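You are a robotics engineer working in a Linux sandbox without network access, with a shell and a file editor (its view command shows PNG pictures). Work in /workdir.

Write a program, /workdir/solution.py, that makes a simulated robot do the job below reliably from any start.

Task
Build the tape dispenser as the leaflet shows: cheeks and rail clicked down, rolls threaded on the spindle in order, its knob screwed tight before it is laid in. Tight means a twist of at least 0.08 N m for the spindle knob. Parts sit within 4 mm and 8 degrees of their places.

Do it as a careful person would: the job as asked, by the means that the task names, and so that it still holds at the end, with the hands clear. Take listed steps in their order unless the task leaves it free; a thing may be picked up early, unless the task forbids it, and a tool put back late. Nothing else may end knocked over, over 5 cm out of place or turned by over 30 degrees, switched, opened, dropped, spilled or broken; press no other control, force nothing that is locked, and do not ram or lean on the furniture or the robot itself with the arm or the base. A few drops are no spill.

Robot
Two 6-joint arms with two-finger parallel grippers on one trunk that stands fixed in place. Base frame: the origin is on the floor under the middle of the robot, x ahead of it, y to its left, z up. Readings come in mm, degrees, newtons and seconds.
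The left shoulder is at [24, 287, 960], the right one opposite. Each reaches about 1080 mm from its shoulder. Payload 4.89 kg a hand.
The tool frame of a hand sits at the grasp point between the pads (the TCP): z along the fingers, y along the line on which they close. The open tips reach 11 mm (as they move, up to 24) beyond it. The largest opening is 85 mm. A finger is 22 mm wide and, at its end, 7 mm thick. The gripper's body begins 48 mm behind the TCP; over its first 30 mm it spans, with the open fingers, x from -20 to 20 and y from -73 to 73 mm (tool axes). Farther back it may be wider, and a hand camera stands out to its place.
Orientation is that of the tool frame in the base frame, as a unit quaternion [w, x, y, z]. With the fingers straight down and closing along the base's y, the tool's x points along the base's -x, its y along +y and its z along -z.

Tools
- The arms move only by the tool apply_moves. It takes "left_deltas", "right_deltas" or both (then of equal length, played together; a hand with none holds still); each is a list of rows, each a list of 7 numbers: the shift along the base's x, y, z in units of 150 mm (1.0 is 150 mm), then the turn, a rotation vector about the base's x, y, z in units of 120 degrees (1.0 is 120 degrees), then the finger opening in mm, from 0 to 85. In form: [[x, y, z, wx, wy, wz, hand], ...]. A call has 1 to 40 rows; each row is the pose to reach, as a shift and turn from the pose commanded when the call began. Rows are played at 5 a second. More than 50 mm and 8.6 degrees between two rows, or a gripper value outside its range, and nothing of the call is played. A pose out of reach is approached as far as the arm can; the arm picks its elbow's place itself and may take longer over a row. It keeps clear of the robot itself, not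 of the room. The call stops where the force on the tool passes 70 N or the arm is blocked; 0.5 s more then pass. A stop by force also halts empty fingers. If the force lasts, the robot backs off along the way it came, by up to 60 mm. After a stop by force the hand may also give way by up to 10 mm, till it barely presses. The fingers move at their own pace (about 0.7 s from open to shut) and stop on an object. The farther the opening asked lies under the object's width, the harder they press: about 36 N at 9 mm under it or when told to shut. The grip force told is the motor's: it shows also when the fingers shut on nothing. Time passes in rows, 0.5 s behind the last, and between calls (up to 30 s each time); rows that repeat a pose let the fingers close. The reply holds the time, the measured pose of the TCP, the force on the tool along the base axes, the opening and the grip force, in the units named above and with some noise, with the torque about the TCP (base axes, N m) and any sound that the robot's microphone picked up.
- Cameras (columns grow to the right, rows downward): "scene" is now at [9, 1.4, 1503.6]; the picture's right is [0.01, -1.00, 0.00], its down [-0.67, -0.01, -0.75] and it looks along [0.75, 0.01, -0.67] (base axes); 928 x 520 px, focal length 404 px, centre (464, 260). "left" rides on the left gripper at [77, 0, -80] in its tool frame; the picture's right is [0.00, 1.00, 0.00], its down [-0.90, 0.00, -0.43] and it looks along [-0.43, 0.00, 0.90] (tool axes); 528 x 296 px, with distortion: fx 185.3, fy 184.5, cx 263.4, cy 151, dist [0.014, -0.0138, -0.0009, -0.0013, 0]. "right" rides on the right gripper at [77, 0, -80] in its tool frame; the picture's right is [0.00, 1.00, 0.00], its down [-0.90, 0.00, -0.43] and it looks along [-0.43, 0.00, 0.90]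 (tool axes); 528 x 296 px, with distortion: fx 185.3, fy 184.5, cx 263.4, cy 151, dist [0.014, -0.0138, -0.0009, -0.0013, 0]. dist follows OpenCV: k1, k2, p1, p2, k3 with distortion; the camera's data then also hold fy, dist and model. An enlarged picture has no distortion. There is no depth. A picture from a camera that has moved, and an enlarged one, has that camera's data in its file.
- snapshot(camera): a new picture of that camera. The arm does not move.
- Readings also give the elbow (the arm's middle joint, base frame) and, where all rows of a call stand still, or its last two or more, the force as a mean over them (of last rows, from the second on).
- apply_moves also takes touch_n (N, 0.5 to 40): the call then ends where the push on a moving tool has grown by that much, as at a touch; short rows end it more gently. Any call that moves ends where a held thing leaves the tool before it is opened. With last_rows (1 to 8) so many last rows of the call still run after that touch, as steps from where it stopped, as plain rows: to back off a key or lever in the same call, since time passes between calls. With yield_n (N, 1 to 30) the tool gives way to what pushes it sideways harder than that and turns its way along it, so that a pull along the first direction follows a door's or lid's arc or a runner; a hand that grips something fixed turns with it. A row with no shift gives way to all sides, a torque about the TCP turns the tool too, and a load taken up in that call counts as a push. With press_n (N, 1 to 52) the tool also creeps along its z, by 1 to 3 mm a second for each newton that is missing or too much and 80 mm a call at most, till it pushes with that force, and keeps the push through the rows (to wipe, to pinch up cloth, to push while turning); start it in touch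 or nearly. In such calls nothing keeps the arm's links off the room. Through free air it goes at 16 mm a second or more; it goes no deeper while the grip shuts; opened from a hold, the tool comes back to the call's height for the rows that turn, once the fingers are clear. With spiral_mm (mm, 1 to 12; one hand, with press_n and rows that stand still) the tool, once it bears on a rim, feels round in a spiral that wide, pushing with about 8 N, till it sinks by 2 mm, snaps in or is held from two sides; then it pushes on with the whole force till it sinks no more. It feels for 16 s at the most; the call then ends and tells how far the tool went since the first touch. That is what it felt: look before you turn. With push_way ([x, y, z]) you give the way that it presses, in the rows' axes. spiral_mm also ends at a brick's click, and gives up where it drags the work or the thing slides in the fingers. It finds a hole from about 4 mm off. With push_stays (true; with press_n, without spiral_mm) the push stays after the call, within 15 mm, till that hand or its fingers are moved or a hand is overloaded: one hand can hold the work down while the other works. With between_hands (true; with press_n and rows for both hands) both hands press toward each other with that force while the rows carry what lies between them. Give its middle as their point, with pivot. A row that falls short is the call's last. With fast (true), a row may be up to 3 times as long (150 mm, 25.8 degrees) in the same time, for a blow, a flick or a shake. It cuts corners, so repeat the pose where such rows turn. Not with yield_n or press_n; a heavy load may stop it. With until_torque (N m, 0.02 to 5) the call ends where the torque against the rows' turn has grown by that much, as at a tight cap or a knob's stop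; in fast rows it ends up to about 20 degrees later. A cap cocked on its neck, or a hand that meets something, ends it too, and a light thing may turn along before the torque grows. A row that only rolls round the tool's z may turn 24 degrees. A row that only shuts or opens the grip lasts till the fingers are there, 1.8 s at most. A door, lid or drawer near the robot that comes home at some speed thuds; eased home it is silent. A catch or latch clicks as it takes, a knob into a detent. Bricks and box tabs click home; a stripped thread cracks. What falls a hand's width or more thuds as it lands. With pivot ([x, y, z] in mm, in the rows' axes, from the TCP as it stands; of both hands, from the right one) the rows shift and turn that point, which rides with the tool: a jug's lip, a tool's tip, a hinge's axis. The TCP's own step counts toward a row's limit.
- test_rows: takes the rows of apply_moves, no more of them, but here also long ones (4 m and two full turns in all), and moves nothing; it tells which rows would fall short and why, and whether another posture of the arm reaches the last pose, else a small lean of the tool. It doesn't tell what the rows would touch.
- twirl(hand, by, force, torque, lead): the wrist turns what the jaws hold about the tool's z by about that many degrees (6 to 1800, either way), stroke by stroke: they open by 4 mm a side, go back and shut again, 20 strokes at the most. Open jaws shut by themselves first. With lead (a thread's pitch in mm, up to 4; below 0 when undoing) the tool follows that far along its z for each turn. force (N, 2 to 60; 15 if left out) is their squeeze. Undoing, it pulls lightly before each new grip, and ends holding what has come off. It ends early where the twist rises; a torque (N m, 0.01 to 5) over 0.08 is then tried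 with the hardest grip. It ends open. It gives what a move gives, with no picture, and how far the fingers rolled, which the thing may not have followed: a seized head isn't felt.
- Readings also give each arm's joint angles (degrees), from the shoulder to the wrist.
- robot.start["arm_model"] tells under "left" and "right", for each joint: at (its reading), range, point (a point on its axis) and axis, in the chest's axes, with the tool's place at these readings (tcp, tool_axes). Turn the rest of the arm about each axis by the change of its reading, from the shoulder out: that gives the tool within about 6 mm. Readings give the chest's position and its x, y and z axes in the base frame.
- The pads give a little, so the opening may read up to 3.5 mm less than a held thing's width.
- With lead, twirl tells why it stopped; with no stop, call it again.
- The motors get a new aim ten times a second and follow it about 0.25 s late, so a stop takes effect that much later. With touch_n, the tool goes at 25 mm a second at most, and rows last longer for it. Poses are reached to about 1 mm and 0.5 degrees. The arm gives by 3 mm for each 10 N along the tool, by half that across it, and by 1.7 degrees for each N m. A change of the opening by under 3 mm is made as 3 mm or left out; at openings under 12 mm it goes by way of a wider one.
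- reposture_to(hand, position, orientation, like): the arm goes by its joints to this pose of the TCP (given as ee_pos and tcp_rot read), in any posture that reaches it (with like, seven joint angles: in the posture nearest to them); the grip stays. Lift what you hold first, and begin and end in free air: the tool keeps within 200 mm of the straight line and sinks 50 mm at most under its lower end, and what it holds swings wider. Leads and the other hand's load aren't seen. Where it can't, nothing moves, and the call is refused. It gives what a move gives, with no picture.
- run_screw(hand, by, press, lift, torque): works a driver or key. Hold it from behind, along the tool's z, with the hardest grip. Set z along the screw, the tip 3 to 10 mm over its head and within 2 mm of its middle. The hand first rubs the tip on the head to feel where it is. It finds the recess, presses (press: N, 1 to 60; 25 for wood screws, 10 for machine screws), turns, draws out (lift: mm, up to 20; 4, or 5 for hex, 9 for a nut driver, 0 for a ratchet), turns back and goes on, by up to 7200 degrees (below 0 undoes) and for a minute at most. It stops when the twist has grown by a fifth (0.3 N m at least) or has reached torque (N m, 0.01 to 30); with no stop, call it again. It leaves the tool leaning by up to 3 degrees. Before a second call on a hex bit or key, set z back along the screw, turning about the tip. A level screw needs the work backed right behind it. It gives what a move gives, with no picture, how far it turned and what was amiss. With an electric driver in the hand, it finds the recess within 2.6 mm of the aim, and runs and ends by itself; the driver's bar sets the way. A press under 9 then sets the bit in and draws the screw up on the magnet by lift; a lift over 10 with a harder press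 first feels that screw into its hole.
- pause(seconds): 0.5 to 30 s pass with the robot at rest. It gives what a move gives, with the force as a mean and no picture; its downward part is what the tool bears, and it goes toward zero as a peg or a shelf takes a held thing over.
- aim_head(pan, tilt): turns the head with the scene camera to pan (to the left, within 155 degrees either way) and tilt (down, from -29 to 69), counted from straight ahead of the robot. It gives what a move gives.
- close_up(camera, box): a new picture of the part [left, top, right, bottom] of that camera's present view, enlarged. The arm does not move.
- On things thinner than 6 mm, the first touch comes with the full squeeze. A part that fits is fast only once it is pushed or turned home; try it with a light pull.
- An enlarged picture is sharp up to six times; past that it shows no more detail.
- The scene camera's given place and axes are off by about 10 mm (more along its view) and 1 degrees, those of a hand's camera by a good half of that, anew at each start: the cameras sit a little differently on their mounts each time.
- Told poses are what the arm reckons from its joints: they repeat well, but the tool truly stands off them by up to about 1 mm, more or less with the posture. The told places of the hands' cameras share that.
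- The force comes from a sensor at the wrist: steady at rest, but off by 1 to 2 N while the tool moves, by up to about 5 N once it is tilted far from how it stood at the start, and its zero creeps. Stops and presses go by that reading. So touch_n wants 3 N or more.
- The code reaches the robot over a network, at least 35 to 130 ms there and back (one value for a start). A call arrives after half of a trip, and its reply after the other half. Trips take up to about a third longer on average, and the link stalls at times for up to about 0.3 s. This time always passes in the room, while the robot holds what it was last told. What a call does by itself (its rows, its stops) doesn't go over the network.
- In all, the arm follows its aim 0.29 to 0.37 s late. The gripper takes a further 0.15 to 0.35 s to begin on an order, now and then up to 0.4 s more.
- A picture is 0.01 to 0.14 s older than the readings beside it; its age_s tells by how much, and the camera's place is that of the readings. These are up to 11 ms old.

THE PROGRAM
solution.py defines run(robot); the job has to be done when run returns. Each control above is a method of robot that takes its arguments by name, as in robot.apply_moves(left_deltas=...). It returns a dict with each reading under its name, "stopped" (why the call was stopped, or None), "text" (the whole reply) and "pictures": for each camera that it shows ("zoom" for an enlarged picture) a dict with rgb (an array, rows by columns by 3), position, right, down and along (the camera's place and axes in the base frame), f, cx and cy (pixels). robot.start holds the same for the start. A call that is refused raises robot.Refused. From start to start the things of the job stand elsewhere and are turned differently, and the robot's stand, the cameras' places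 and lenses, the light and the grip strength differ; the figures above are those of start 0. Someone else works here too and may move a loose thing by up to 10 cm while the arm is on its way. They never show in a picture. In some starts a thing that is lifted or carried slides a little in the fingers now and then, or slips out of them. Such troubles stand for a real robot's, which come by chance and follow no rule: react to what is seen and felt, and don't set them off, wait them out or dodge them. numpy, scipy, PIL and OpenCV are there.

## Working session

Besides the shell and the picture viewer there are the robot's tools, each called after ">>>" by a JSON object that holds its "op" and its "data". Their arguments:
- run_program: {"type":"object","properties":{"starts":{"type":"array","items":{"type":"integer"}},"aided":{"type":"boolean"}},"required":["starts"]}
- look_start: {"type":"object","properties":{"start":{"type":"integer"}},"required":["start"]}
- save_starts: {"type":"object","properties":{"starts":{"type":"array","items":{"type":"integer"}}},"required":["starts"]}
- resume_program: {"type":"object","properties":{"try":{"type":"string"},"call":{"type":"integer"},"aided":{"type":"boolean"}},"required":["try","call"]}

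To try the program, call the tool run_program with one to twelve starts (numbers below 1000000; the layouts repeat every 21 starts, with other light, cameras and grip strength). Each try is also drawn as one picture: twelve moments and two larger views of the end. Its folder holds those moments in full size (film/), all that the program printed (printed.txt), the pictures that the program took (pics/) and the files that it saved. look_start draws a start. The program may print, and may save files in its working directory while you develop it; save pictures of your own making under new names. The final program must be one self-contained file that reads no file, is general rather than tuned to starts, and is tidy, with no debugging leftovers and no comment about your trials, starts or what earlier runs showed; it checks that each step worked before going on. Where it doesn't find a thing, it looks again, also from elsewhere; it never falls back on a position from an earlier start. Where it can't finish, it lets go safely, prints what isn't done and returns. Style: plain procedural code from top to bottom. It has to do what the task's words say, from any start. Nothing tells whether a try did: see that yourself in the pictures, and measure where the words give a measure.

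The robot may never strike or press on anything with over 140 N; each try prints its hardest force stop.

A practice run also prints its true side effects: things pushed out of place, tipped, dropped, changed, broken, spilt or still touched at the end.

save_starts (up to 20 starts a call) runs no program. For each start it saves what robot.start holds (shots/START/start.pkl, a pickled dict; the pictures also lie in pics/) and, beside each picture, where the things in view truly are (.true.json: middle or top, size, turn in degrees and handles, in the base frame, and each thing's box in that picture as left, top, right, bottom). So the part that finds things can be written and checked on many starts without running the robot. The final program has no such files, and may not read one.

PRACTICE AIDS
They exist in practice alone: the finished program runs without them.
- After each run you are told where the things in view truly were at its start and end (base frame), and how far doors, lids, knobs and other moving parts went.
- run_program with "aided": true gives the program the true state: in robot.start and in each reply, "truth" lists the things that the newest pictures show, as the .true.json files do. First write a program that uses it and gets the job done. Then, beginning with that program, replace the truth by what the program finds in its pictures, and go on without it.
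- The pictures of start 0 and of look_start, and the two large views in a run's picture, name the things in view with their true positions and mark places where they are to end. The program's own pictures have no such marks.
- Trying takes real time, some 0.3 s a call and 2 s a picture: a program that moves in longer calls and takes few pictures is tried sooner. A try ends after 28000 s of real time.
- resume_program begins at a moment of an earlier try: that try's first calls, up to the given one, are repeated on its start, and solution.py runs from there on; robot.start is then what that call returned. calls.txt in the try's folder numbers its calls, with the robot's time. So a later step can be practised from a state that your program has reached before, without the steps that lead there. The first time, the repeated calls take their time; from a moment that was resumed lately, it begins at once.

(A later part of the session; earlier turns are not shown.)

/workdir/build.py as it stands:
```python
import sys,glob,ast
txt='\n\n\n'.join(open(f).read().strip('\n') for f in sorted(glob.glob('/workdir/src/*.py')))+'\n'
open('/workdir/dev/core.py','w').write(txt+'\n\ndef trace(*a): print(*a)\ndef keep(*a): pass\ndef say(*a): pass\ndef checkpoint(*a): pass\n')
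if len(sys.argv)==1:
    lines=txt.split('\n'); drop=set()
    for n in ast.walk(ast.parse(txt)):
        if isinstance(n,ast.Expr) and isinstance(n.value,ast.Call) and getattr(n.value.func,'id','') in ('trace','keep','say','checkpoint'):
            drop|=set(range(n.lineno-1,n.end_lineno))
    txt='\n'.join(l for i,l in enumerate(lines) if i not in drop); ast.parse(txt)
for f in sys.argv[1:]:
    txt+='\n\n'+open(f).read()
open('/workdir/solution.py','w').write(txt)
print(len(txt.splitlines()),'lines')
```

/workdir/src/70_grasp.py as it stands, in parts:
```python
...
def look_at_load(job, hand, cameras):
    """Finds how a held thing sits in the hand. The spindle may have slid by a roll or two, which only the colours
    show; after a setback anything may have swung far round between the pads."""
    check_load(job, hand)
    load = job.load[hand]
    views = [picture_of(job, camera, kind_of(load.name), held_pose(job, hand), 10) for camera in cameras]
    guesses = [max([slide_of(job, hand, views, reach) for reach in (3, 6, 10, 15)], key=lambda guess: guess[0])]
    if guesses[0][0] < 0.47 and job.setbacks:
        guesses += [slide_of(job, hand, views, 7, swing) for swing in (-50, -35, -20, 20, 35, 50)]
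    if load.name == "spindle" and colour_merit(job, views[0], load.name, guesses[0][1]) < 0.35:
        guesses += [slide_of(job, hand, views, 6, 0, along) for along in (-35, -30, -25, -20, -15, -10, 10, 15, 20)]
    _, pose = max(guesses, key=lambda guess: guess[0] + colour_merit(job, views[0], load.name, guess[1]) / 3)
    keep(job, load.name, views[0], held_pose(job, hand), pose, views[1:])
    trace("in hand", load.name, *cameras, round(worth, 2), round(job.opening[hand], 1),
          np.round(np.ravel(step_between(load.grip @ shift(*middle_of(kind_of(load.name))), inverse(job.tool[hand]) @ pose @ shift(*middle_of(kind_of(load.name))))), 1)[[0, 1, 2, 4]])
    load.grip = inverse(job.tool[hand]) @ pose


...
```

```bash
cd /workdir && cat src/80_steps.py src/90_run.py
```

```text
# ---------------------------------------------------------------- the steps of the leaflet

TIGHT = 0.15
BASE_LEEWAY = 42.0


def attach(job, name, host, seat):
    """A part that is in its place counts as a piece of its host from then on."""
    SHAPES[host] = SHAPES[host] + [carried(solid, seat, name not in ROLLS) for solid in SHAPES[kind_of(name)]]
    skin.cache_clear()
    bounds_of.cache_clear()
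    job.loose.remove(name)
    job.things.pop(name, None)
    job.seats[name] = host, seat


def hover_over(job, hand, host, seat, height):
    """Holds the load over its seat on a host, after a close look at both from there or from beside it."""
    above = tool_for(job, hand, raised(job.things[host] @ seat, height))
    offsets = np.vstack([np.zeros(3), ring(45, 0, 35), ring(70, 0, 55)])
    poses = np.array([shift(*offset) @ above for offset in offsets])
    room = clearance(job, hand, poses, job.opening[hand], job.load[hand])
    trials = [supposing(job, tool={hand: pose}) for pose in poses]
    focus = place(above @ job.load[hand].grip, middle_of(kind_of(job.load[hand].name)))
    sight = np.array([share_in_sight(trial, whole_view(trial, hand), host, focus) for trial in trials])
    worth = sight - np.linalg.norm(offsets, axis=1) / 500 - 2 * (room < min(room[0] - 1, 10))
    travel(job, hand, poses[np.argmax(worth + waver(job, len(poses)) / 2)])
    look_at_load(job, hand, [hand])
    look_again(job, hand, host)
    glide(job, hand, tool_for(job, hand, raised(job.things[host] @ seat, height)))


def look_from_aside(job, hand, host):
    """The free hand looks at the load and its host together, along the line on which the pads close. That shows
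    how far forward the load sits, which its own hand's camera can hardly tell."""
    load, pose, closing = job.load[hand], held_pose(job, hand), job.tool[hand][:3, 1]
    kind, trial = kind_of(load.name), supposing(job, things={load.name: pose})
    middle = place(pose, middle_of(kind))

    def rate(view):
        ray = middle - view.told[:3, 3]
        sight = min(share_in_sight(trial, view, load.name), share_in_sight(job, view, host, middle))
        return sight * (unit(ray) @ closing) ** 2 - np.linalg.norm(ray) / 2000

    view = go_and_look(job, points_round(middle - 20 * Z, 30 + size_of(kind) / 2), rate)
    found = view and find_again(job, host, view, 8, 0)
    if found:
        keep(job, host, view, job.things[host], found.pose)
        look_at_load(job, hand, [view.camera])
        ray, seen = (middle - view.told[:3, 3]) * [1, 1, 0], held_pose(job, hand)
        drift = place(found.pose @ inverse(job.things[host]), middle) - middle
        drift += ray * ((place(seen, middle_of(kind)) - middle - drift) @ closing) / (ray @ closing)
        load.grip = inverse(job.tool[hand]) @ shift(*-drift) @ seen
        trace("aside", np.round(drift, 1), np.round(place(held_pose(job, hand), middle_of(kind)) - middle, 1), np.round(unit(ray) @ closing, 2))
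    if view:
        park(job, view.camera)


def bring_down(job, hand, host, seat, height, slack, rim=0.0, shifts=(0,)):
    """Lowers the load into its seat, to within `slack`, and returns what the wrist read before it touched. If it
    lands lower than `rim`, it is pushed and feels round for the hole. It is tried at `shifts` along the host's x."""
    name = job.load[hand].name
    job.seats[name] = host, seat
    for _ in range(3):
        hover_over(job, hand, host, seat, height)
        if name == "spindle" or name != "knob" and job.setbacks:
            look_from_aside(job, hand, host)
        for goal in [job.things[host] @ shift(along) @ seat for along in shifts]:
            glide(job, hand, tool_for(job, hand, raised(goal, height)))
            free = upward_force(job, hand)
            above = lower(job, hand, goal)
            for options in ({}, {"spiral_mm": 4}):
                if slack < above < rim:
                    press(job, hand, free + 10, **options)
                    check_load(job, hand)
                    above = height_over(job, hand, goal)
                    trace("pressed to", round(above, 1))
            if -7 < above < slack:
                return free
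            if feel_to(job, hand, raised(job.tool[hand], height - height_over(job, hand, goal)), 9):
                raise Setback(f"the {name} is stuck")
        job.setbacks += 1
    raise Setback(f"the {name} does not go into its place")


def top_grasps(kind):
    """Grasps of a cheek or the rail by its faces, from above when it stands."""
    points = {"cheek": [(0, 0, 27)], "rail": [(x, 0, 15) for x in (-24, -12, 0, 12, 24)]}[kind]
    return [pinch(point, -Z, sign * Y, 14, tilt, 9)
            for point, sign, tilt in product(points, (1, -1), range(-45, 46, 15))]


def free_seats(job, name):
    """The poses on the base that a cheek or the rail may still take, each either way round."""
    taken = [seat for other, (_, seat) in job.seats.items() if other not in job.loose]
    return np.array([seat @ turn(Z, yaw) for seat in SEATS[kind_of(name)] for yaw in (0, 180)
                     if all(apart(seat, other)[0] > 1 for other in taken)])


def plan_mounting(job, name):
    """Chooses a seat for a cheek or the rail, and the hand and grasp that set it there. A part that doesn't
    stand is picked up by the other hand and handed over."""
    pose, kind, plans = job.things[name], kind_of(name), []
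    goals, seconds = job.things["base"] @ free_seats(job, name), top_grasps(kind)
    if pose[2, 2] > 0.9:
        return best(plan_carry(job, name, seconds, goals, 30, "base"))
    firsts = grasps_from_above(kind, pose, PINCHES[kind], range(-45, 46, 15))
    gaps = np.array([[grippers_apart(first, second) for second in seconds] for first in firsts])
    for hand in HANDS:
        picking = rate_grasps(job, OTHER[hand], pose, firsts, 30, (name, "table", "base"))
        for goal in goals if picking.max() > 0 else []:
            placing = rate_grasps(without(job, [name]), hand, goal, seconds, 30, ("base",))
            worst = np.minimum(np.minimum.outer(picking, placing), (gaps - 3) / 5)
            for i, j in np.argwhere(worst > 0):
                first, second = firsts[i], seconds[j]
                awkward = abs(first.tilt) / 400 + abs(second.tilt) / 150 + abs(second.hold[0, 3]) / 100
                plans.append(SimpleNamespace(hand=hand, grasp=second, goal=goal, first=first,
                                             worth=worst[i, j] - awkward + waver(job)))
    for plan in sorted(plans, key=lambda plan: -plan.worth)[:12]:
        plan.meeting = meeting_place(job, name, OTHER[plan.hand], plan.first, plan.grasp)
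        if plan.meeting is not None:
            return plan
    return None


def base_comfort(job):
    """How easily the hands could do the work on the base, were no loose parts about; below zero not at all."""
    bare, base = without(job, [name for name in job.loose if name != "base"]), job.things["base"]
    mounted = {f"{kind} {index}": base @ seat for kind in SEATS for index, seat in enumerate(SEATS[kind])}
    rolls = grasps_from_above("spindle", STANDING, PINCHES["rolls"], (-90, -75, -60, -45, 45, 60, 75, 90))
    tasks = [(supposing(bare, things=mounted), base @ CRADLE, rolls, ("base", *mounted))]
    for name in [name for name in CHEEKS + ["rail"] if name in job.loose]:
        grasps = [grasp for grasp in top_grasps(kind_of(name)) if abs(grasp.tilt) <= 30]
        tasks += [(bare, base @ seat, grasps, ("base",)) for seat in free_seats(job, name)[::2]]
    return min(max(rate_grasps(trial, hand, goal, grasps, 30, near).max() for hand in HANDS)
               for trial, goal, grasps, near in tasks)


def plan_drawing_base(job, goal):
    """A grasp by which the base can be drawn to a pose: two pegs in line with its middle, or a part that is on."""
    base, grasps = job.things["base"], []
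    way = unit(place(inverse(base), goal[:3, 3]))
    for name in CHEEKS + ["rail"]:
        if name not in job.loose:
            grasps += [SimpleNamespace(**dict(vars(grasp), hold=job.seats[name][1] @ grasp.hold))
                       for grasp in top_grasps(kind_of(name))]
            continue
        for seat in free_seats(job, name):
            if abs(np.cross(seat[:3, 3], way)[2]) < 45:
                width = 65.8 if name == "rail" else 37.8
                grasps += [pinch(seat[:3, 3] + 2.5 * Z, -Z, seat[:3, 0], width, tilt, 0, -10 * np.sign(tilt))
                           for tilt in range(-30, 31, 10)]
    points, others = place(straight(base, goal, 12), skin("base", 9.0)[0]).reshape(-1, 3), without(job, ["base"])
    room = room_at(others, points, ("table", *LEAFLETS)).min()
    return best(plan_carry(job, "base", grasps, goal[None], 20, "table")) if grasps and room > 6 else None


def draw_base(job):
    """Draws the base a little nearer if it is too far off to work on."""
    arrange(job, ["base"], lambda job: True)
    check_on(job, "base")
    base, comfort = job.things["base"], base_comfort(job)
    trace("comfort", round(comfort, 2))
    if comfort > 0.5:
        return
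    nearer = BASE_LEEWAY * unit(base[:3, 3] * [-1, -1, 0])
    goals = [shift(*place(turn(Z, yaw), nearer)) @ base for yaw in (0, 15, -15, 30, -30)]
    comforts = [base_comfort(supposing(job, things={"base": goal})) for goal in goals]
    trace(np.round(comforts, 2))
    if max(comforts) < comfort + 0.2:
        return
    goal = goals[np.argmax(comforts)]
    plan = arrange(job, ["base"], lambda job: plan_drawing_base(job, goal), ["base"])
    trace("drag base", plan.hand, plan.grasp.tilt, plan.grasp.width, np.round(goal[:2, 3] - base[:2, 3]))
    reach_for(job, plan.hand, "base", plan.grasp)
    shut_on(job, plan.hand, "base", plan.grasp)
    move = shift(*goal[:3, 3] - base[:3, 3])
    glide(job, plan.hand, move @ job.tool[plan.hand], 4)
    say(job, plan.hand, job.tool[plan.hand], "drawn")
    job.things["base"] = move @ job.things["base"]
    let_go(job, plan.hand)
    look_again(job, plan.hand, "base")


def press_with_fingertips(job, hand, name, grasp):
    """Where the grip can't push hard enough, the shut fingertips press on top of a part that sits on its pegs."""
    x, clicks = np.copysign(13, -grasp.hold[0, 2]) if name in CHEEKS else 0, job.clicks
    pose = job.things[name]
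    tips = fingertips_on(place(pose, (x, 0, bounds_of(kind_of(name))[1, 2])), pose @ grasp.hold)
    travel(job, hand, raised(tips, 35))
    set_fingers(job, hand, 0)
    glide(job, hand, raised(tips, 15), 8)
    free = upward_force(job, hand)
    if feel_to(job, hand, raised(tips, -5), 4):
        for force in (30, 42):
            if job.clicks == clicks:
                press(job, hand, free + force)
        bear(job, hand, free)
    glide(job, hand, raised(tips, 35))


def resists_pull(job, hand, name, grasp):
    """Tries a part that sits on its pegs with a light pull: if it is fast, the base's weight comes on the hand."""
    reach_for(job, hand, name, grasp)
    free = upward_force(job, hand)
    shut_on(job, hand, name, grasp)
    start = job.tool[hand]
    send(job, hand, [raised(start, 4)] * 3)
    pull = free - upward_force(job, hand)
    trace("pull", round(pull, 1))
    send(job, hand, [start] * 3)
    let_go(job, hand)
    return pull > 2.5


def on_its_seat(job, name):
    """Whether a part that is still loose rests where it was to go."""
    host, seat = job.seats.get(name, (None, None))
    return {name, host} <= job.things.keys() and apart(job.things[name], job.things[host] @ seat)[0] < 7


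def set_on_pegs(job, name):
    """Brings a cheek or the rail onto its pegs and pushes it down as hard as the grip allows."""
    if name == "rail":
        arrange(job, [name], lambda job: True)
        if not rail_holes_down(job):
            move_aside(job, name, lambda job: True)
            raise Setback("the rail's holes could not be seen")
    plan = arrange(job, [name, "base"], lambda job: plan_mounting(job, name))
    hand, seat = plan.hand, inverse(job.things["base"]) @ plan.goal
    trace(name, hand, plan.grasp.tilt, round(plan.worth, 2))
    if hasattr(plan, "meeting"):
        take(job, OTHER[hand], name, plan.first)
        hand_over(job, OTHER[hand], plan.grasp, plan.meeting)
    else:
        take(job, hand, name, plan.grasp)
    job.clicks = 0
    free = bring_down(job, hand, "base", seat, 24, 7, PEG_HEIGHT + 4)
    job.things[name], job.load[hand] = job.things["base"] @ seat, None
    for force in (14, 19, 23):
        if not job.clicks:
            press(job, hand, free + force)
    bear(job, hand, free)
    let_go(job, hand)
    look_again(job, hand, "base")
    job.things[name] = job.things["base"] @ seat


def mount(job, name):
    """Clicks a cheek or the rail down on its pegs. Where no click is heard, it is tried with a light pull."""
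    if not on_its_seat(job, name):
        set_on_pegs(job, name)
    if not job.clicks:
        plan = arrange(job, [name], lambda job: best(plan_carry(job, name, top_grasps(kind_of(name)),
                                                                job.things[name][None], 30, "base")), [name])
        park(job, OTHER[plan.hand])
        press_with_fingertips(job, plan.hand, name, plan.grasp)
        if not job.clicks and not resists_pull(job, plan.hand, name, plan.grasp):
            raise Setback(f"the {name} is not fast")
    attach(job, name, *job.seats[name])


def plan_holding(job, turner):
    """How the other hand holds the rolls down from the side while one hand turns the knob; None if it can't."""
    spindle, holder = job.things["spindle"], OTHER[turner]
    turning = spindle @ shift(z=BARREL_TOP) @ SPINS[::3] @ pinch(PINCHES["knob"][0][0], -Z, X, 36, 0, 10).hold
    room = clearance(job, turner, turning, 54, None, ("spindle",), True)
    if spindle[2, 2] < 0.9 or np.sum(room > -99) < 6 or room[room > -99].min() < 4:
        return None
    sides = grasps_from_above("spindle", spindle, PINCHES["rolls"], (-80, -73, -66, -60, 80, 88))
    ratings = rate_grasps(job, holder, spindle, sides, 0, ("spindle", "table"))
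    for tool in turning[room > -99]:
        good, trial = np.flatnonzero(ratings > 0), supposing(job, tool={turner: tool}, opening={turner: 46})
        ways = np.array([backed(spindle @ sides[index].hold, back) for index in good for back in (0, 50)])
        gaps = clearance(trial, holder, ways, 62, None, job.things).reshape(-1, 2).min(1)
        ratings[good] = np.minimum(ratings[good], (gaps - 4) / 15)
    worth = np.where(ratings > 0, ratings + waver(job, len(sides)), 0)
    return SimpleNamespace(hand=turner, side=sides[worth.argmax()], worth=ratings.max()) if worth.max() > 0 else None


def stand_spindle(job):
    """Sees to it that the spindle stands; while it is bare, where both hands will have room to screw the knob on."""
    def suits(job):
        if ROLLS[0] not in job.loose:
            return job.things["spindle"][2, 2] > 0.9
        plans = (plan_holding(without(job, ROLLS + ["knob"]), hand) for hand in HANDS)
        return any(plan and plan.worth > 0.3 - 0.15 * job.setbacks for plan in plans)

    arrange(job, ["spindle"], suits)


def thread_roll(job, name):
    seat = shift(z=FLANGE_TOP + ROLL_HEIGHT * ROLLS.index(name))
    lift = STUD_TOP + 10 - seat[2, 3]

    def plan_threading(job):
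        grasps = grasps_from_above("roll", job.things[name], PINCHES["roll"], (-45, -30, -15, 0, 15, 30, 38, 45, 52))
        upright = job.things[name][2, 2] > 0.9
        return upright and best(plan_carry(job, name, grasps, job.things["spindle"] @ seat @ SPINS, lift, "spindle"))

    stand_spindle(job)
    hand = None
    if not on_its_seat(job, name):
        plan = arrange(job, [name, "spindle"], plan_threading)
        hand, way = plan.hand, inverse(job.things["spindle"]) @ plan.goal
        trace(name, hand, plan.grasp.tilt, round(plan.worth, 2))
        take(job, hand, name, plan.grasp)
        bring_down(job, hand, "spindle", way, lift, BARREL_TOP - seat[2, 3] - 10)
        if height_over(job, hand, job.things["spindle"] @ seat) > 7:
            job.last_seen[name] = held_pose(job, hand)[:3, 3]
            let_go(job, hand)
            raise Setback(f"the {name} caught on the barrel")
    attach(job, name, "spindle", seat)
    TINTS["spindle"] = ANY_COLOUR
    if hand:
        let_go(job, hand)


def plan_screwing(job):
    """Chooses the hand that brings and turns the knob, and how the other one holds the rolls down meanwhile."""
    plans, seats = [], job.things["spindle"] @ shift(z=BARREL_TOP) @ SPINS
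    trial = job if "knob" in job.loose else supposing(job, things={"knob": seats[0]})
    tops = grasps_from_above("knob", trial.things["knob"], PINCHES["knob"], [0])
    for hand in HANDS if trial.things["knob"][2, 2] > 0.9 else []:
        carries = plan_carry(trial, "knob", tops, seats, 35, "spindle", [hand])
        holding = plan_holding(without(job, ["knob"]), hand) if carries else None
        if holding:
            plan = min(carries, key=lambda plan: abs(joints_for(hand, plan.goal @ plan.grasp.hold)[0, 5]))
            plan.side, plan.worth = holding.side, min(plan.worth, holding.worth)
            plans.append(plan)
    return best(plans)


def twirl(job, hand, degrees):
    """Turns the knob by so much or till it is tight, and keeps count. Returns why it was stopped, if it was."""
    for _ in range(6):
        sign, stretch = float(np.sign(degrees)), float(np.clip(degrees, -1440, 1440))
        reply = note(job, job.robot.twirl(hand=hand, by=stretch, lead=sign, torque=TIGHT))
        say(job, hand, job.tool[hand], "twirl")
        rolled = sign * abs(reply["fingers rolled"])
        job.asked[hand], job.knob_turns, degrees = job.opening[hand], job.knob_turns + rolled / 360, degrees - rolled
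        if reply["stopped"] or sign * degrees < 20:
            break
    return reply["stopped"]


def screw_knob(job):
    """One hand presses the rolls on the spindle's flange to keep it still, while the other screws the knob tight."""
    loose = "knob" in job.loose
    stand_spindle(job)
    plan = arrange(job, ["knob", "spindle"] if loose else ["spindle"], plan_screwing)
    turner, holder, seat = plan.hand, OTHER[plan.hand], inverse(job.things["spindle"]) @ plan.goal
    trace("knob", turner, plan.side.tilt, round(plan.worth, 2))
    if loose:
        take(job, turner, "knob", plan.grasp)
    else:
        open_to(job, turner, plan.grasp.opening)
    travel(job, turner, raised(plan.goal, 25) @ plan.grasp.hold)
    reach_for(job, holder, "spindle", plan.side)
    shut_on(job, holder, "spindle", plan.side)
    free = upward_force(job, holder)
    press(job, holder, free + 20, push_stays=True)
    if loose:
        bring_down(job, turner, "spindle", seat, 22, 9.5, STUD_TOP - BARREL_TOP + 3)
        attach(job, "knob", "spindle", seat)
        job.load[turner] = None
    else:
        move_in(job, turner, job.things["spindle"] @ seat @ raised(plan.grasp.hold, 3))
    stopped = twirl(job, turner, 4 * 1440)
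    cocked = stopped and job.knob_turns < 3
    if cocked:
        twirl(job, turner, -360 * job.knob_turns - 20)
    open_to(job, turner, plan.grasp.opening)
    glide(job, turner, raised(job.tool[turner], 40))
    bear(job, holder, free)
    let_go(job, holder)
    if cocked or "torque asked" not in str(stopped):
        raise Setback("the knob jams on its thread" if cocked else "the knob does not get tight")


def hang_by_rolls(job, hand):
    """Lifted by its middle rolls, the spindle sinks in them till its knob rests on the last one."""
    play = BARREL_TOP - FLANGE_TOP - len(ROLLS) * ROLL_HEIGHT
    job.load[hand].grip = job.load[hand].grip @ shift(z=-play)
    for solid in SHAPES["spindle"]:
        if solid.frame[2, 3] in FLANGE_TOP + ROLL_HEIGHT * np.arange(2, len(ROLLS)):
            solid.frame = raised(solid.frame, play)


def centre_rolls(job, hand):
    """The rolls have slid toward the knob, so the spindle is set a little the other way in its slots."""
    goal = shift(*-1.2 * job.things["base"][:3, 0]) @ held_pose(job, hand)
    glide(job, hand, tool_for(job, hand, raised(goal, 6)), 4)
    lower(job, hand, goal)


def lay_in(job):
    """Lays the spindle into the cheeks' slots, and checks with a hand's camera that it lies there."""
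    def plan_laying(job):
        grasps = grasps_of(job, "spindle", job.things["spindle"])
        return best(plan_carry(job, "spindle", grasps, job.things["base"] @ CRADLE @ SPINS, 36, "base"))

    if not lies_in_cradle(job):
        plan = arrange(job, ["spindle", "base"], plan_laying)
        hand, seat = plan.hand, inverse(job.things["base"]) @ plan.goal
        trace("lay in", hand, plan.grasp.tilt, round(plan.worth, 2))
        take(job, hand, "spindle", plan.grasp)
        if held_pose(job, hand)[2, 2] > 0.9:
            hang_by_rolls(job, hand)
        bring_down(job, hand, "base", seat, 42, 5, 21, (0, 3, -3, 6, -6))
        centre_rolls(job, hand)
        job.things["spindle"] = job.things["base"] @ seat
        let_go(job, hand)
    for name in ("base", "spindle"):
        check_on(job, name)
    if not lies_in_cradle(job):
        raise Setback("the spindle does not lie in its slots")


def lies_in_cradle(job):
    if not {"base", "spindle"} <= job.things.keys():
        return False
    necks = [(0, 0, 20), (0, 0, BARREL_TOP + 13)]
    trace("cradle", np.round(place(inverse(job.things["base"] @ CRADLE) @ job.things["spindle"], necks) - necks, 1).tolist())
    return np.abs(place(job.things["spindle"], necks) - place(job.things["base"] @ CRADLE, necks)).max() < 5


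# ---------------------------------------------------------------- the whole job

ATTEMPTS = 5


def withdraw(job, hand):
    """Takes a hand out from among the parts, wherever a setback left it. A load that is held back stays there."""
    load = job.load[hand]
    if load and feel_to(job, hand, raised(job.tool[hand], 15), 9):
        job.things[load.name], job.load[hand] = held_pose(job, hand), None
    if job.load[hand] or job.tool[hand][2, 3] > TABLE_HEIGHT + 220:
        return
    if job.reply[hand + "_finger_force"] > 5 and job.opening[hand] > 3:
        open_to(job, hand, job.opening[hand] + FINGER_PLAY)
    ways = [straight(job.tool[hand], end, 10) for end in (backed(job.tool[hand], 50), raised(job.tool[hand], 50))]
    way = max(ways, key=lambda way: np.minimum(clearance(job, hand, way, job.opening[hand]), 10).sum())
    follow(job, hand, way, 10, touch_n=15)


def free_hands(job):
    """Brings the hands back empty after a setback."""
    note(job, job.robot.pause(seconds=1.5))
    for hand in HANDS:
        if job.load[hand] and is_empty(job, hand):
            job.last_seen[job.load[hand].name], job.load[hand] = job.tool[hand][:3, 3], None
    for hand in sorted(HANDS, key=lambda hand: bool(job.load[hand])):
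        withdraw(job, hand)
    for hand in sorted(HANDS, key=lambda hand: bool(job.load[hand])):
        if job.load[hand]:
            set_down(job, hand)
        park(job, hand)


def persist(job, step, *names):
    """Does a step, with a few more tries after setbacks. Tells whether it got done."""
    job.setbacks, job.girth, job.cramped = 0, 0.0, False
    for attempt in range(ATTEMPTS):
        try:
            if attempt and step is not survey:
                free_hands(job)
            if step not in (survey, free_hands):
                take_stock(job)
            step(job, *names)
            return True
        except Exception as trouble:
            print(f"Setback: {trouble}.")
            checkpoint(job, trouble)
            job.setbacks += 1
    return False


def begin(robot):
    job = SimpleNamespace(robot=robot, tool={}, opening={}, asked=dict.fromkeys(HANDS, 85.0), load=dict.fromkeys(HANDS),
                          things={}, mounts={}, lenses=robot.start["pictures"], clutter=None, loose=list(PARTS),
                          seats={}, last_seen={}, setbacks=0, headroom=0.0, girth=0.0, cramped=False, clicks=0,
                          knob_turns=0.0, chance=np.random.default_rng(0))
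    note(job, robot.start)
    return job


STEPS = [("find the parts", survey), ("have the base within reach", draw_base),
         *[(f"click {name} down", mount, name) for name in CHEEKS + ["rail"]],
         *[(f"thread {name} on", thread_roll, name) for name in ROLLS],
         ("screw the knob tight", screw_knob), ("lay the spindle in", lay_in)]


def run(robot):
    job, left = begin(robot), list(STEPS)
    while left and persist(job, *left[0][1:]):
        checkpoint(job, left[0][0])
        left.pop(0)
    if len(left) < len(STEPS) and not persist(job, free_hands):
        print("The hands could not be brought clear.")
    print("Not done: " + ", ".join(title for title, *_ in left) + "." if left else "The tape dispenser is built.")
    checkpoint(job, "end")
```

```bash
cd /workdir && python build.py exp/dump.py && cat tmp/s.sh; ls runs/049_start505; tail -5 runs/049_start505/calls.txt | cut -c1-200
```

```text
2495 lines
#!/bin/bash
# s.sh RUN [before] [after]: the trace round setbacks
grep -v " again \| candidate " /workdir/runs/$1/trace.txt | sed -e 's/the commanded pose.*</</' -e 's/ T \[[^]]*\]//' -e 's/the force on the tool changed by as much as was asked/touch/' | grep -B${2:-6} -A${3:-3} "Setback\|BUG" | cut -c1-190
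calls.txt
film
film.png
pics
printed.txt
solution.py
150 476.4 s apply_moves
151 496.3 s apply_moves
152 496.4 s close_up
153 500.0 s apply_moves
154 502.2 s pause
```

>>> {"op": "run_program", "data": {"starts": [505]}}

```text
start 505: the program ran to its end; ended at 283 s after 94 calls; force stops 0; side effects: washi cheek is still touched; picture: runs/050_start505/film.png
truly, at the start (base frame, mm): dispenser base middle [803.0, -89.0, 755.0], turned -177.0 degrees; tape spindle middle [669.0, 133.0, 809.0], turned 91.0 degrees; pink tape roll middle [1075.0, -372.0, 747.0], turned 62.0 degrees; orange tape roll middle [722.0, 12.0, 747.0], turned 148.0 degrees; yellow tape roll middle [913.0, -207.0, 747.0], turned 4.0 degrees; green tape roll middle [748.0, -208.0, 747.0], turned -80.0 degrees; teal tape roll middle [838.0, -247.0, 747.0], turned -91.0 degrees; purple tape roll middle [745.0, -295.0, 747.0], turned -4.0 degrees; dispenser cheek middle [815.0, 131.0, 747.0], turned 132.0 degrees; dispenser cheek middle [922.0, 21.0, 747.0], turned -141.0 degrees; tape rail middle [735.0, 132.0, 747.0], turned 100.0 degrees; spindle knob middle [797.0, 51.0, 756.0], turned 112.0 degrees; red pen barrel middle [755.0, 250.0, 805.0], turned 180.0 degrees; blue pen barrel middle [755.0, 300.0, 805.0], turned 180.0 degrees; green pen barrel middle [755.0, 350.0, 805.0], turned 180.0 degrees; green ink cartridge middle [705.0, 250.0, 775.0], turned 180.0 degrees
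truly, at the end (base frame, mm): dispenser base middle [803.0, -89.0, 755.0], turned -177.0 degrees; tape spindle middle [669.0, 133.0, 809.0], turned 91.0 degrees; pink tape roll middle [1075.0, -372.0, 747.0], turned 62.0 degrees; orange tape roll middle [722.0, 12.0, 747.0], turned 148.0 degrees; yellow tape roll middle [913.0, -207.0, 747.0], turned 4.0 degrees; green tape roll middle [748.0, -208.0, 747.0], turned -80.0 degrees; teal tape roll middle [838.0, -247.0, 747.0], turned -91.0 degrees; purple tape roll middle [745.0, -295.0, 747.0], turned -4.0 degrees; dispenser cheek middle [930.0, 191.0, 782.0], turned 177.0 degrees; dispenser cheek middle [922.0, 21.0, 747.0], turned -141.0 degrees; tape rail middle [735.0, 132.0, 747.0], turned 100.0 degrees; spindle knob middle [797.0, 51.0, 756.0], turned 112.0 degrees; red pen barrel middle [755.0, 250.0, 805.0], turned 180.0 degrees; blue pen barrel middle [755.0, 300.0, 805.0], turned 180.0 degrees; peg block middle [730.0, 300.0, 759.0], turned -90.0 degrees; green pen barrel middle [755.0, 350.0, 805.0], turned 180.0 degrees
Setback: name 'worth' is not defined.
BUG NameError("name 'worth' is not defined")
Setback: name 'worth' is not defined.
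BUG NameError("name 'worth' is not defined")
Setback: name 'worth' is not defined.
BUG NameError("name 'worth' is not defined")
Setback: name 'worth' is not defined.
BUG NameError("name 'worth' is not defined")
Setback: name 'worth' is not defined.
BUG NameError("name 'worth' is not defined")
Setback: name 'worth' is not defined.
BUG NameError("name 'worth' is not defined")
Setback: name 'worth' is not defined.
BUG NameError("name 'worth' is not defined")
Setback: name 'worth' is not defined.
BUG NameError("name 'worth' is not defined")
Setback: name 'worth' is not defined.
BUG NameError("name 'worth' is not defined")
Setback: name 'worth' is not defined.
BUG NameError("name 'worth' is not defined")
The hands could not be brought clear.
Not done: click cheek one down, click cheek two down, click rail down, thread roll pink on, thread roll orange on, thread roll yellow on, thread roll green on, thread roll teal on, thread roll purple on, screw the knob tight, lay the spindle in.
```

```bash
cd /workdir && sed -i 's/trace("in hand", load.name, \*cameras, round(worth, 2),/trace("in hand", load.name, *cameras, round(_, 2),/' src/70_grasp.py && python build.py exp/dump.py && python -m pyflakes solution.py 2>/dev/null | head; ls runs/050_start505 | head -30; grep -v " again \| candidate " runs/050_start505/trace.txt | cut -c1-160 | head -30
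```

```text
2495 lines
c34.pkl
c40.pkl
calls.txt
end.pkl
film
film.png
fit_0031.jpg
fit_0032.jpg
fit_0040.jpg
fit_0046.jpg
fit_0048.jpg
fit_0055.jpg
fit_0056.jpg
fit_0062.jpg
fit_0066.jpg
fit_0070.jpg
fit_0074.jpg
fit_0078.jpg
fit_0082.jpg
fit_0086.jpg
fit_0090.jpg
fit_0094.jpg
pics
printed.txt
s56.pkl
s62.pkl
s66.pkl
s70.pkl
s74.pkl
s78.pkl
6 base 0.29/0.17
6 spindle 0.42/0.29
6 cheek one 0.45/0.35
6 cheek two 0.46/0.33
6 rail 0.37/0.13
6 knob 0.37/0.27
6 roll pink 0.32/0.26
6 roll orange 0.47/0.33
6 roll yellow 0.36/0.27
6 roll green 0.49/0.36
6 roll teal 0.41/0.30
6 roll purple 0.47/0.35
26 46
26 44
33 found base [802. -89. 740.] 0.2
34 ===== find the parts robot time 162.7 cpu 88
40 look base [-1.9  1. ] [0.68 0.81]
40 comfort 1.0
40 ===== have the base within reach robot time 174.0 cpu 91
43 cheek one right 0 0.72
46 look cheek one [1.6 0.5] [0.79 0.8 ]
48 look cheek one [0.5 0. ] [0.73 0.8 ]
56 Setback name 'worth' is not defined < mount set_on_pegs hand_over look_at_load
56 BUG Traceback (most recent call last):
  File "solution.py", line 2379, in persist
    step(job, *names)
    ~~~~^^^^^^^^^^^^^
  File "solution.py", line 2161, in mount
    set_on_pegs(job, name)
    ~~~~~~~~~~~^^^^^^^^^^^
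```

>>> {"op": "run_program", "data": {"starts": [505]}}

```text
start 505: the program ran to its end; ended at 587 s after 215 calls; force stops 0; side effects: none; picture: runs/051_start505/film.png
truly, at the start (base frame, mm): dispenser base middle [803.0, -89.0, 755.0], turned -177.0 degrees; tape spindle middle [669.0, 133.0, 809.0], turned 91.0 degrees; pink tape roll middle [1075.0, -372.0, 747.0], turned 62.0 degrees; orange tape roll middle [722.0, 12.0, 747.0], turned 148.0 degrees; yellow tape roll middle [913.0, -207.0, 747.0], turned 4.0 degrees; green tape roll middle [748.0, -208.0, 747.0], turned -80.0 degrees; teal tape roll middle [838.0, -247.0, 747.0], turned -91.0 degrees; purple tape roll middle [745.0, -295.0, 747.0], turned -4.0 degrees; dispenser cheek middle [815.0, 131.0, 747.0], turned 132.0 degrees; dispenser cheek middle [922.0, 21.0, 747.0], turned -141.0 degrees; tape rail middle [735.0, 132.0, 747.0], turned 100.0 degrees; spindle knob middle [797.0, 51.0, 756.0], turned 112.0 degrees; red pen barrel middle [755.0, 250.0, 805.0], turned 180.0 degrees; blue pen barrel middle [755.0, 300.0, 805.0], turned 180.0 degrees; green pen barrel middle [755.0, 350.0, 805.0], turned 180.0 degrees; green ink cartridge middle [705.0, 250.0, 775.0], turned 180.0 degrees
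truly, at the end (base frame, mm): dispenser base middle [792.0, -88.0, 755.0], turned -178.0 degrees; tape spindle middle [669.0, 133.0, 809.0], turned 91.0 degrees; pink tape roll middle [1155.0, -353.0, 747.0], turned 63.0 degrees; orange tape roll middle [722.0, 12.0, 747.0], turned 148.0 degrees; yellow tape roll middle [913.0, -207.0, 747.0], turned 4.0 degrees; green tape roll middle [748.0, -208.0, 747.0], turned -80.0 degrees; teal tape roll middle [838.0, -247.0, 747.0], turned -91.0 degrees; purple tape roll middle [745.0, -295.0, 747.0], turned -4.0 degrees; dispenser cheek middle [851.0, -96.0, 787.0], turned 2.0 degrees; dispenser cheek middle [733.0, -100.0, 787.0], turned 2.0 degrees; tape rail middle [791.0, -55.0, 773.0], turned -178.0 degrees; spindle knob middle [797.0, 51.0, 756.0], turned 112.0 degrees; blue ink cartridge middle [705.0, 350.0, 775.0], turned 180.0 degrees; red ink cartridge middle [705.0, 300.0, 775.0], turned 180.0 degrees
Setback: the roll pink is not where it was.
Setback: there is no way to handle the roll pink.
Setback: there is no way to handle the roll pink.
Setback: there is no way to handle the roll pink.
Setback: there is no way to handle the roll pink.
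Not done: thread roll pink on, thread roll orange on, thread roll yellow on, thread roll green on, thread roll teal on, thread roll purple on, screw the knob tight, lay the spindle in.
```

```bash
cd /workdir && grep -v " again \| candidate " runs/051_start505/trace.txt | sed -e 's/ T \[[^]]*\]//' | cut -c1-200 | sed -n 13,120p; ls runs/051_start505/*.pkl | grep -v "/v0"
```

```text
26 46
26 45
27 ===== find the parts robot time 104.8 cpu 81
30 gone rail
30 found rail [722. 131. 747.] 0.58
34 look base [-0.9 -0.7] [0.67 0.8 ]
34 comfort 1.0
34 ===== have the base within reach robot time 150.0 cpu 88
37 cheek one right 0 0.7
40 look cheek one [0.3 0.5] [0.79 0.8 ]
42 look cheek one [0.1 0.2] [0.73 0.8 ]
50 in hand cheek one left right 0.65 54.0 [0.7 0.3 0.2 0.4]
57 in hand cheek one right 0.64 14.0 [ 0.7  0.9 -0.5  0.1]
58 look base [-0.3 -0.1] [0.77 0.8 ]
62 touch True 5.6
63 press 13 F [-2.5, -1.2, 11.7] gap 14.0 heard: snap
70 look base [-0.2 -0.1] [0.75 0.8 ]
70 ===== click cheek one down robot time 230.6 cpu 95
74 cheek two right 45 0.55
77 look cheek two [ 0.3 -0.5] [0.62 0.8 ]
79 look cheek two [ 0.7 -0.2] [0.4 0.8]
85 in hand cheek two left right 0.56 52.0 [-0.9  0.3  0.7 -0.4]
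92 in hand cheek two right 0.61 14.0 [ 1.   0.8 -0.5 -0.8]
93 look base [ 0.  -0.6] [0.68 0.8 ]
97 touch True 9.7
98 press 9 F [-1.5, 2.1, 0.5] gap 14.0 
98 pressed to 8.9
99 press 9 F [2.5, -9.6, 7.6] gap 14.0 the right tool went since the first touch: [-10.1, 0.7, -0.6]
99 pressed to 1.1
100 press 13 F [0.4, -9.8, 13.5] gap 14.0 
101 press 18 F [-0.7, -9.3, 17.9] gap 14.0 
102 press 22 F [-2.1, -9.3, 21.4] gap 14.0 heard: snap
109 look base [-8.   6.9] [0.99 0.99]
109 ===== click cheek two down robot time 326.4 cpu 102
115 look rail [-0.5 -1.3] [0.47 0.8 ]
115 holes 0.41
116 rail left 0 0.85
119 look rail [ 0.8 -0.5] [0.8 0.8]
121 look rail [ 0.3 -0.1] [0.8 0.8]
128 in hand rail right left 0.54 23.6 [ 0.5 -0.5  1.1  0.1]
135 in hand rail left 0.56 14.0 [-0.3  0.6 -0.8 -0.2]
136 look base [-1.1 -0.4] [0.58 0.8 ]
140 touch True 10.6
141 press 10 F [-0.9, 0.6, 8.1] gap 14.0 
141 pressed to 10.2
142 press 10 F [-0.5, -0.4, 1.7] gap 14.0 the left tool went since the first touch: [-0.8, 2.0, -8.6] stopped in row 10 (left hand): it sank and bears again, or is held from two sides; the commanded p
142 pressed to 1.9
143 press 14 F [-3.4, 1.3, 12.4] gap 14.0 
144 press 18 F [-5.1, 2.2, 17.8] gap 14.0 
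145 press 22 F [-6.8, 3.1, 23.2] gap 14.0 
152 look base [-0.9  1.1] [0.72 0.8 ]
158 press 30 F [-6.5, 3.5, 30.3] gap 0.0 heard: snap
163 ===== click rail down robot time 442.1 cpu 109
167 roll pink right 45 0.86
170 look roll pink [-4.5  0.5] [0.87 0.89]
172 Setback the roll pink is not where it was < thread_roll take reach_for look_again find_in
189 found roll pink [1155. -353.  740.] 0.51
193 look roll pink [-0.2 -0.2] [0.71 0.8 ]
193 Setback there is no way to handle the roll pink < thread_roll arrange move_aside arrange
200 look roll pink [-0.7  1.1] [0.21 0.8 ]
200 Setback there is no way to handle the roll pink < thread_roll arrange move_aside arrange
207 look roll pink [-0.8 -0.1] [0.18 0.8 ]
207 Setback there is no way to handle the roll pink < thread_roll arrange move_aside arrange
214 look roll pink [-0.3 -0.5] [0.21 0.8 ]
214 Setback there is no way to handle the roll pink < thread_roll arrange move_aside arrange
215 ===== end robot time 586.6 cpu 143
runs/051_start505/c109.pkl
runs/051_start505/c163.pkl
runs/051_start505/c27.pkl
runs/051_start505/c34.pkl
runs/051_start505/c70.pkl
runs/051_start505/end.pkl
runs/051_start505/s172.pkl
runs/051_start505/s193.pkl
runs/051_start505/s200.pkl
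runs/051_start505/s207.pkl
runs/051_start505/s214.pkl
```

```bash
cd /workdir && cat src/30_arm.py
```

```text
# ---------------------------------------------------------------- the arms and what they could hit

SHOULDER = np.array([60.0, 420.0, 960.0])
MIRROR = {"left": np.eye(4), "right": np.diag([1.0, -1.0, 1.0, 1.0])}
JOINT_LOW = np.array([-165, -90, 14, -60, 22, -170])
JOINT_HIGH = np.array([165, 107, 158, 267, 158, 170])
PARKED = np.array([-8.0, -22.0, 112.0, 90.0, 90.0, -8.0])
HAND_CAMERA = shift(77, 0, -80) @ turn(Y, -25.5) @ turn(Z, 90)
WORKING_WIDTH = 760.0
UPWARD = 0.25
CLUTTER_CORNER = np.array([-400.0, -700.0, 0.0])
CLUTTER_CELL = 8.0


def arm_at(hand, joints):
    """For rows of six joint angles: the tool's poses, and the middles and radii of balls that fill the links."""
    pan, lift, bend, pitch, yaw, roll = np.radians(np.atleast_2d(joints)).T[..., None]
    out = np.cos(pan) * X - np.sin(pan) * Y
    side = np.sin(pan) * X + np.cos(pan) * Y
    shoulder = SHOULDER - 138 * side
    elbow = shoulder + 425 * (np.sin(lift) * out + np.cos(lift) * Z)
    wrist = elbow + 131 * side + 392 * (np.sin(lift + bend) * out + np.cos(lift + bend) * Z)
    link = np.cos(lift + bend - pitch) * out - np.sin(lift + bend - pitch) * Z
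    z = np.sin(yaw) * np.cross(side, link) - np.cos(yaw) * side
    x = np.sin(roll) * np.cross(z, link) - np.cos(roll) * link
    bent, flange = wrist - 127 * side, wrist - 127 * side + 100 * link
    tools = np.tile(np.eye(4), (len(z), 1, 1))
    tools[:, :3] = np.stack([x, np.cross(z, x), z, flange + 242 * z], -1)
    limbs = [(shoulder, elbow, 6, 75), (elbow + 131 * side, wrist, 8, 54), (wrist + 22 * side, wrist, 2, 68),
             (wrist - 40 * side, bent, 3, 54), (bent - 22 * link, flange, 3, 54),
             (flange - 22 * z, flange + 40 * z, 2, 54)]
    middles = np.concatenate([np.linspace(start, end, count, axis=1) for start, end, count, _ in limbs], 1)
    radii = np.concatenate([np.full(count, radius) for _, _, count, radius in limbs])
    return MIRROR[hand] @ tools @ MIRROR[hand], middles @ MIRROR[hand][:3, :3], radii


def joints_for(hand, tools):
    """Joint angles for tool poses, elbow up and wrist unflipped; not-a-number where out of reach."""
    tools = MIRROR[hand] @ np.reshape(tools, (-1, 4, 4)) @ MIRROR[hand]
    x, z = tools[:, :3, 0], tools[:, :3, 2]
    flange = tools[:, :3, 3] - 242 * z - SHOULDER
    with np.errstate(invalid="ignore"):
        pan = -np.arctan2(flange[:, 1], flange[:, 0]) - np.arcsin(134 / np.hypot(flange[:, 0], flange[:, 1]))
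        out = np.outer(np.cos(pan), X) - np.outer(np.sin(pan), Y)
        side = np.cross(Z, out)
        link = unit(np.cross(z, side))
        wrist = flange - 100 * link
        ahead, height = (wrist * out).sum(1), wrist[:, 2]
        bend = np.arccos((ahead ** 2 + height ** 2 - 425 ** 2 - 392 ** 2) / (2 * 425 * 392))
        lift = np.arctan2(ahead, height) - np.arctan2(392 * np.sin(bend), 425 + 392 * np.cos(bend))
        pitch = (lift + bend + np.arctan2(link[:, 2], (link * out).sum(1)) + 1.35) % (2 * np.pi) - 1.35
        yaw = np.arccos(-(z * side).sum(1))
        roll = np.arctan2((x * np.cross(z, link)).sum(1), -(x * link).sum(1))
    return np.degrees(np.column_stack([pan, lift, bend, pitch, yaw, roll]))


def joint_room(joints):
    """How far the nearest joint is from its limit; below zero where a pose is out of reach."""
    return np.nan_to_num(np.minimum(joints - JOINT_LOW, JOINT_HIGH - joints).min(-1), nan=-99.0)


def tip_reach(opening):
    """How far the fingertips stand beyond the tool's grasp point."""
    return np.sqrt(57 ** 2 - (opening / 2 - 5.5) ** 2) - 32.4


@lru_cache(None)
def gripper_balls(opening):
    """Rows of x, y, z and radius in the tool's frame; the first 30 fill the pads."""
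    tip, half = tip_reach(opening), opening / 2
    swing = np.radians(46 * (1 - opening / 85) - 7)
    knuckle = (30.6 + 31.7 * np.cos(swing), -83.5 + 31.7 * np.sin(swing))
    chain = [(30.6, -83.5), knuckle, (half + 25.7, tip - 51), (half + 9, tip - 30)]
    outer = np.vstack([np.linspace(start, end, 4)[:3] for start, end in zip(chain, chain[1:])])
    inner = np.linspace((17, -70), (half + 9, tip - 45), 3)
    pads = [(x, half + 3.5, tip - back, 3.5) for x in (-7.5, 0, 7.5) for back in (3.5, 10, 17, 24, 31)]
    rest = [(x, half + 6.8, tip - back, 6.8) for x in (-5, 5) for back in (13, 22, 31)]
    rest += [(x, y, z, 9.5) for x in (-6, 6) for y, z in outer] + [(x, y, z, 9.5) for x in (-11, 11) for y, z in inner]
    rest += [(0, 15, -69, 21)]
    body = [(*point, 21) for point in ring(22, -94, 18)] + [(0, 0, z, 45) for z in (-115, -145, -175)]
    body += [(-42, 0, -92, 19), (-42, 0, -110, 19), (55, 0, -100, 21), (78, 0, -97, 24)]
    pads, rest = np.array(pads), np.array(rest)
    return np.vstack([pads, pads * [1, -1, 1, 1], rest, rest * [1, -1, 1, 1], body])


def robot_balls(hand, tools, opening, load=None):
    """Middles and radii of balls that fill an arm, its gripper and its load, for each tool pose."""
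    balls = gripper_balls(round(opening))
    if load:
        points = place(load.grip, skin(kind_of(load.name), 9.0)[0])
        balls = np.vstack([balls, np.column_stack([points, np.zeros(len(points))])])
    _, links, radii = arm_at(hand, np.nan_to_num(joints_for(hand, tools)))
    middles = np.concatenate([place(np.reshape(tools, (-1, 4, 4)), balls[:, :3]), links], 1)
    return middles, np.concatenate([balls[:, 3], radii])


def robot_now(job, hand):
    middles, radii = robot_balls(hand, job.tool[hand], job.opening[hand], job.load[hand])
    return middles[0], radii


def room_at(job, points, skip=()):
    """Distance from points to the nearest thing on the table, the table itself or the wall."""
    room = np.full(len(points), 200.0)
    spare = {"leaflet": -6 if job.cramped else 6, "wall": 30, "table": job.headroom}
    for name, pose in job.things.items():
        kind = kind_of(name)
        if name in skip:
            continue
        near = slice(None)
        if kind not in ("table", "wall", "leaflet"):
            near = np.abs(points - pose[:3, 3]).max(1) < 260
        room[near] = np.minimum(room[near], distance_to(kind, pose, points[near]) - spare.get(kind, 0))
    if job.clutter is not None:
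        cells = (place(inverse(job.things["table"]), points) - CLUTTER_CORNER) / CLUTTER_CELL
        room = np.minimum(room, ndimage.map_coordinates(job.clutter, cells.T, order=1, cval=200.0))
    return room


def clearance(job, hand, tools, opening, load=None, skip=(), alone=False):
    """For each tool pose, how far the arm and its load keep from all else; below zero if it can't be taken."""
    tools = np.reshape(tools, (-1, 4, 4))
    clear = np.full(len(tools), -99.0)
    reached = np.flatnonzero(joint_room(joints_for(hand, tools)) > 0)
    others, other_radii = robot_now(job, OTHER[hand])
    for batch in np.array_split(reached, len(reached) // 100 + 1) if len(reached) else []:
        middles, radii = robot_balls(hand, tools[batch], opening, load)
        points = middles.reshape(-1, 3)
        room = np.minimum(room_at(job, points, skip), WORKING_WIDTH - np.abs(points[:, 1]))
        trunk = np.hypot(np.maximum(points[:, 0] - 60, 0), np.maximum(np.abs(points[:, 1]) - 60, 0)) - 90
        room = np.where(trunk < 100, np.minimum(room, trunk), room)
        if not alone:
            near = np.flatnonzero((cdist(points, others[::8]).min(1) < 260))
            room[near] = np.minimum(room[near], (cdist(points[near], others) - other_radii).min(1))
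        clear[batch] = (room.reshape(len(batch), -1) - radii - job.girth * (radii > 50)).min(1)
    return clear
```

```bash
cd /workdir && ls runs/049_start505/pics/*.png | xargs -n1 basename | tr '\n' ' '; echo; awk '{print $1,$2,$4}' runs/049_start505/calls.txt | sed -n 95,154p | tr '\n' ';'; ls tmp/*.py exp/*.py | tr '\n' ' '
```

```text
000_left.png 000_right.png 000_scene.png 004_scene.png 005_zoom.png 006_zoom.png 007_zoom.png 010_zoom.png 012_zoom.png 016_zoom.png 019_zoom.png 023_zoom.png 026_zoom.png 030_zoom.png 034_zoom.png 036_scene.png 039_zoom.png 043_zoom.png 046_scene.png 047_zoom.png 048_zoom.png 049_zoom.png 051_zoom.png 054_zoom.png 055_zoom.png 056_zoom.png 060_zoom.png 062_zoom.png 071_zoom.png 072_zoom.png 080_zoom.png 081_zoom.png 096_zoom.png 098_zoom.png 099_zoom.png 100_zoom.png 104_zoom.png 106_zoom.png 112_zoom.png 113_zoom.png 121_zoom.png 122_zoom.png 135_zoom.png 138_zoom.png 139_zoom.png 140_zoom.png 142_zoom.png 146_zoom.png 149_zoom.png 150_zoom.png 151_zoom.png 154_zoom.png 157_zoom.png 158_zoom.png 159_zoom.png 162_zoom.png 165_zoom.png 166_zoom.png 167_zoom.png 170_zoom.png 173_zoom.png 174_zoom.png 175_zoom.png 177_zoom.png 181_zoom.png 
95 304.4 apply_moves;96 307.1 apply_moves;97 311.5 apply_moves;98 315.8 apply_moves;99 315.9 close_up;100 316.4 close_up;101 319.6 apply_moves;102 320.8 apply_moves;103 321.8 pause;104 324.5 apply_moves;105 327.2 apply_moves;106 328.3 pause;107 329.6 apply_moves;108 330.7 pause;109 332.1 apply_moves;110 333.6 apply_moves;111 336.4 apply_moves;112 336.5 close_up;113 341.5 apply_moves;114 341.6 close_up;115 341.7 close_up;116 341.8 close_up;117 347.5 apply_moves;118 347.6 close_up;119 351.1 apply_moves;120 380.9 apply_moves;121 381.0 close_up;122 384.2 apply_moves;123 386.4 pause;124 386.4 close_up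;125 386.5 close_up;126 386.6 close_up;127 404.1 apply_moves;128 404.2 close_up;129 407.9 apply_moves;130 410.1 pause;131 410.2 close_up;132 410.3 close_up;133 410.3 close_up;134 430.4 apply_moves;135 430.4 close_up;136 436.2 apply_moves;137 438.4 pause;138 438.5 close_up;139 438.6 close_up;140 438.6 close_up;141 459.0 apply_moves;142 459.1 close_up;143 463.7 apply_moves;144 465.9 pause;145 466.0 close_up;146 466.1 close_up;147 466.1 close_up;148 472.4 apply_moves;149 472.5 close_up;150 476.4 apply_moves;151 496.3 apply_moves;152 496.4 close_up;153 500.0 apply_moves;154 502.2 pause;exp/aid.py exp/cont.py exp/drop.py exp/dump.py exp/e.py exp/e1.py exp/e2.py exp/e3.py exp/e4.py exp/e5.py exp/e6.py exp/e7.py exp/e8.py exp/survey_old.py tmp/a1.py tmp/a2.py tmp/a3.py tmp/a4.py tmp/a5.py tmp/b1.py tmp/b10.py tmp/b11.py tmp/b12.py tmp/b2.py tmp/b3.py tmp/b4.py tmp/b5.py tmp/b6.py tmp/b7.py tmp/b8.py tmp/b9.py tmp/c1.py tmp/c2.py tmp/c3.py tmp/c4.py tmp/c5.py tmp/d1.py tmp/d10.py tmp/d11.py tmp/d12.py tmp/d13.py tmp/d2.py tmp/d3.py tmp/d4.py tmp/d5.py tmp/d6.py tmp/d7.py tmp/d8.py tmp/d9.py tmp/ed.py tmp/f.py tmp/final_a.py tmp/final_b.py tmp/h1.py tmp/h2.py tmp/h3.py tmp/h4.py tmp/h5.py tmp/h6.py tmp/h7.py tmp/lay.py tmp/lint.py tmp/meas.py tmp/meas_end.py tmp/mont.py tmp/p1.py tmp/rel.py tmp/st.py tmp/sub.py tmp/v1.py tmp/v2.py tmp/v3.py 
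```

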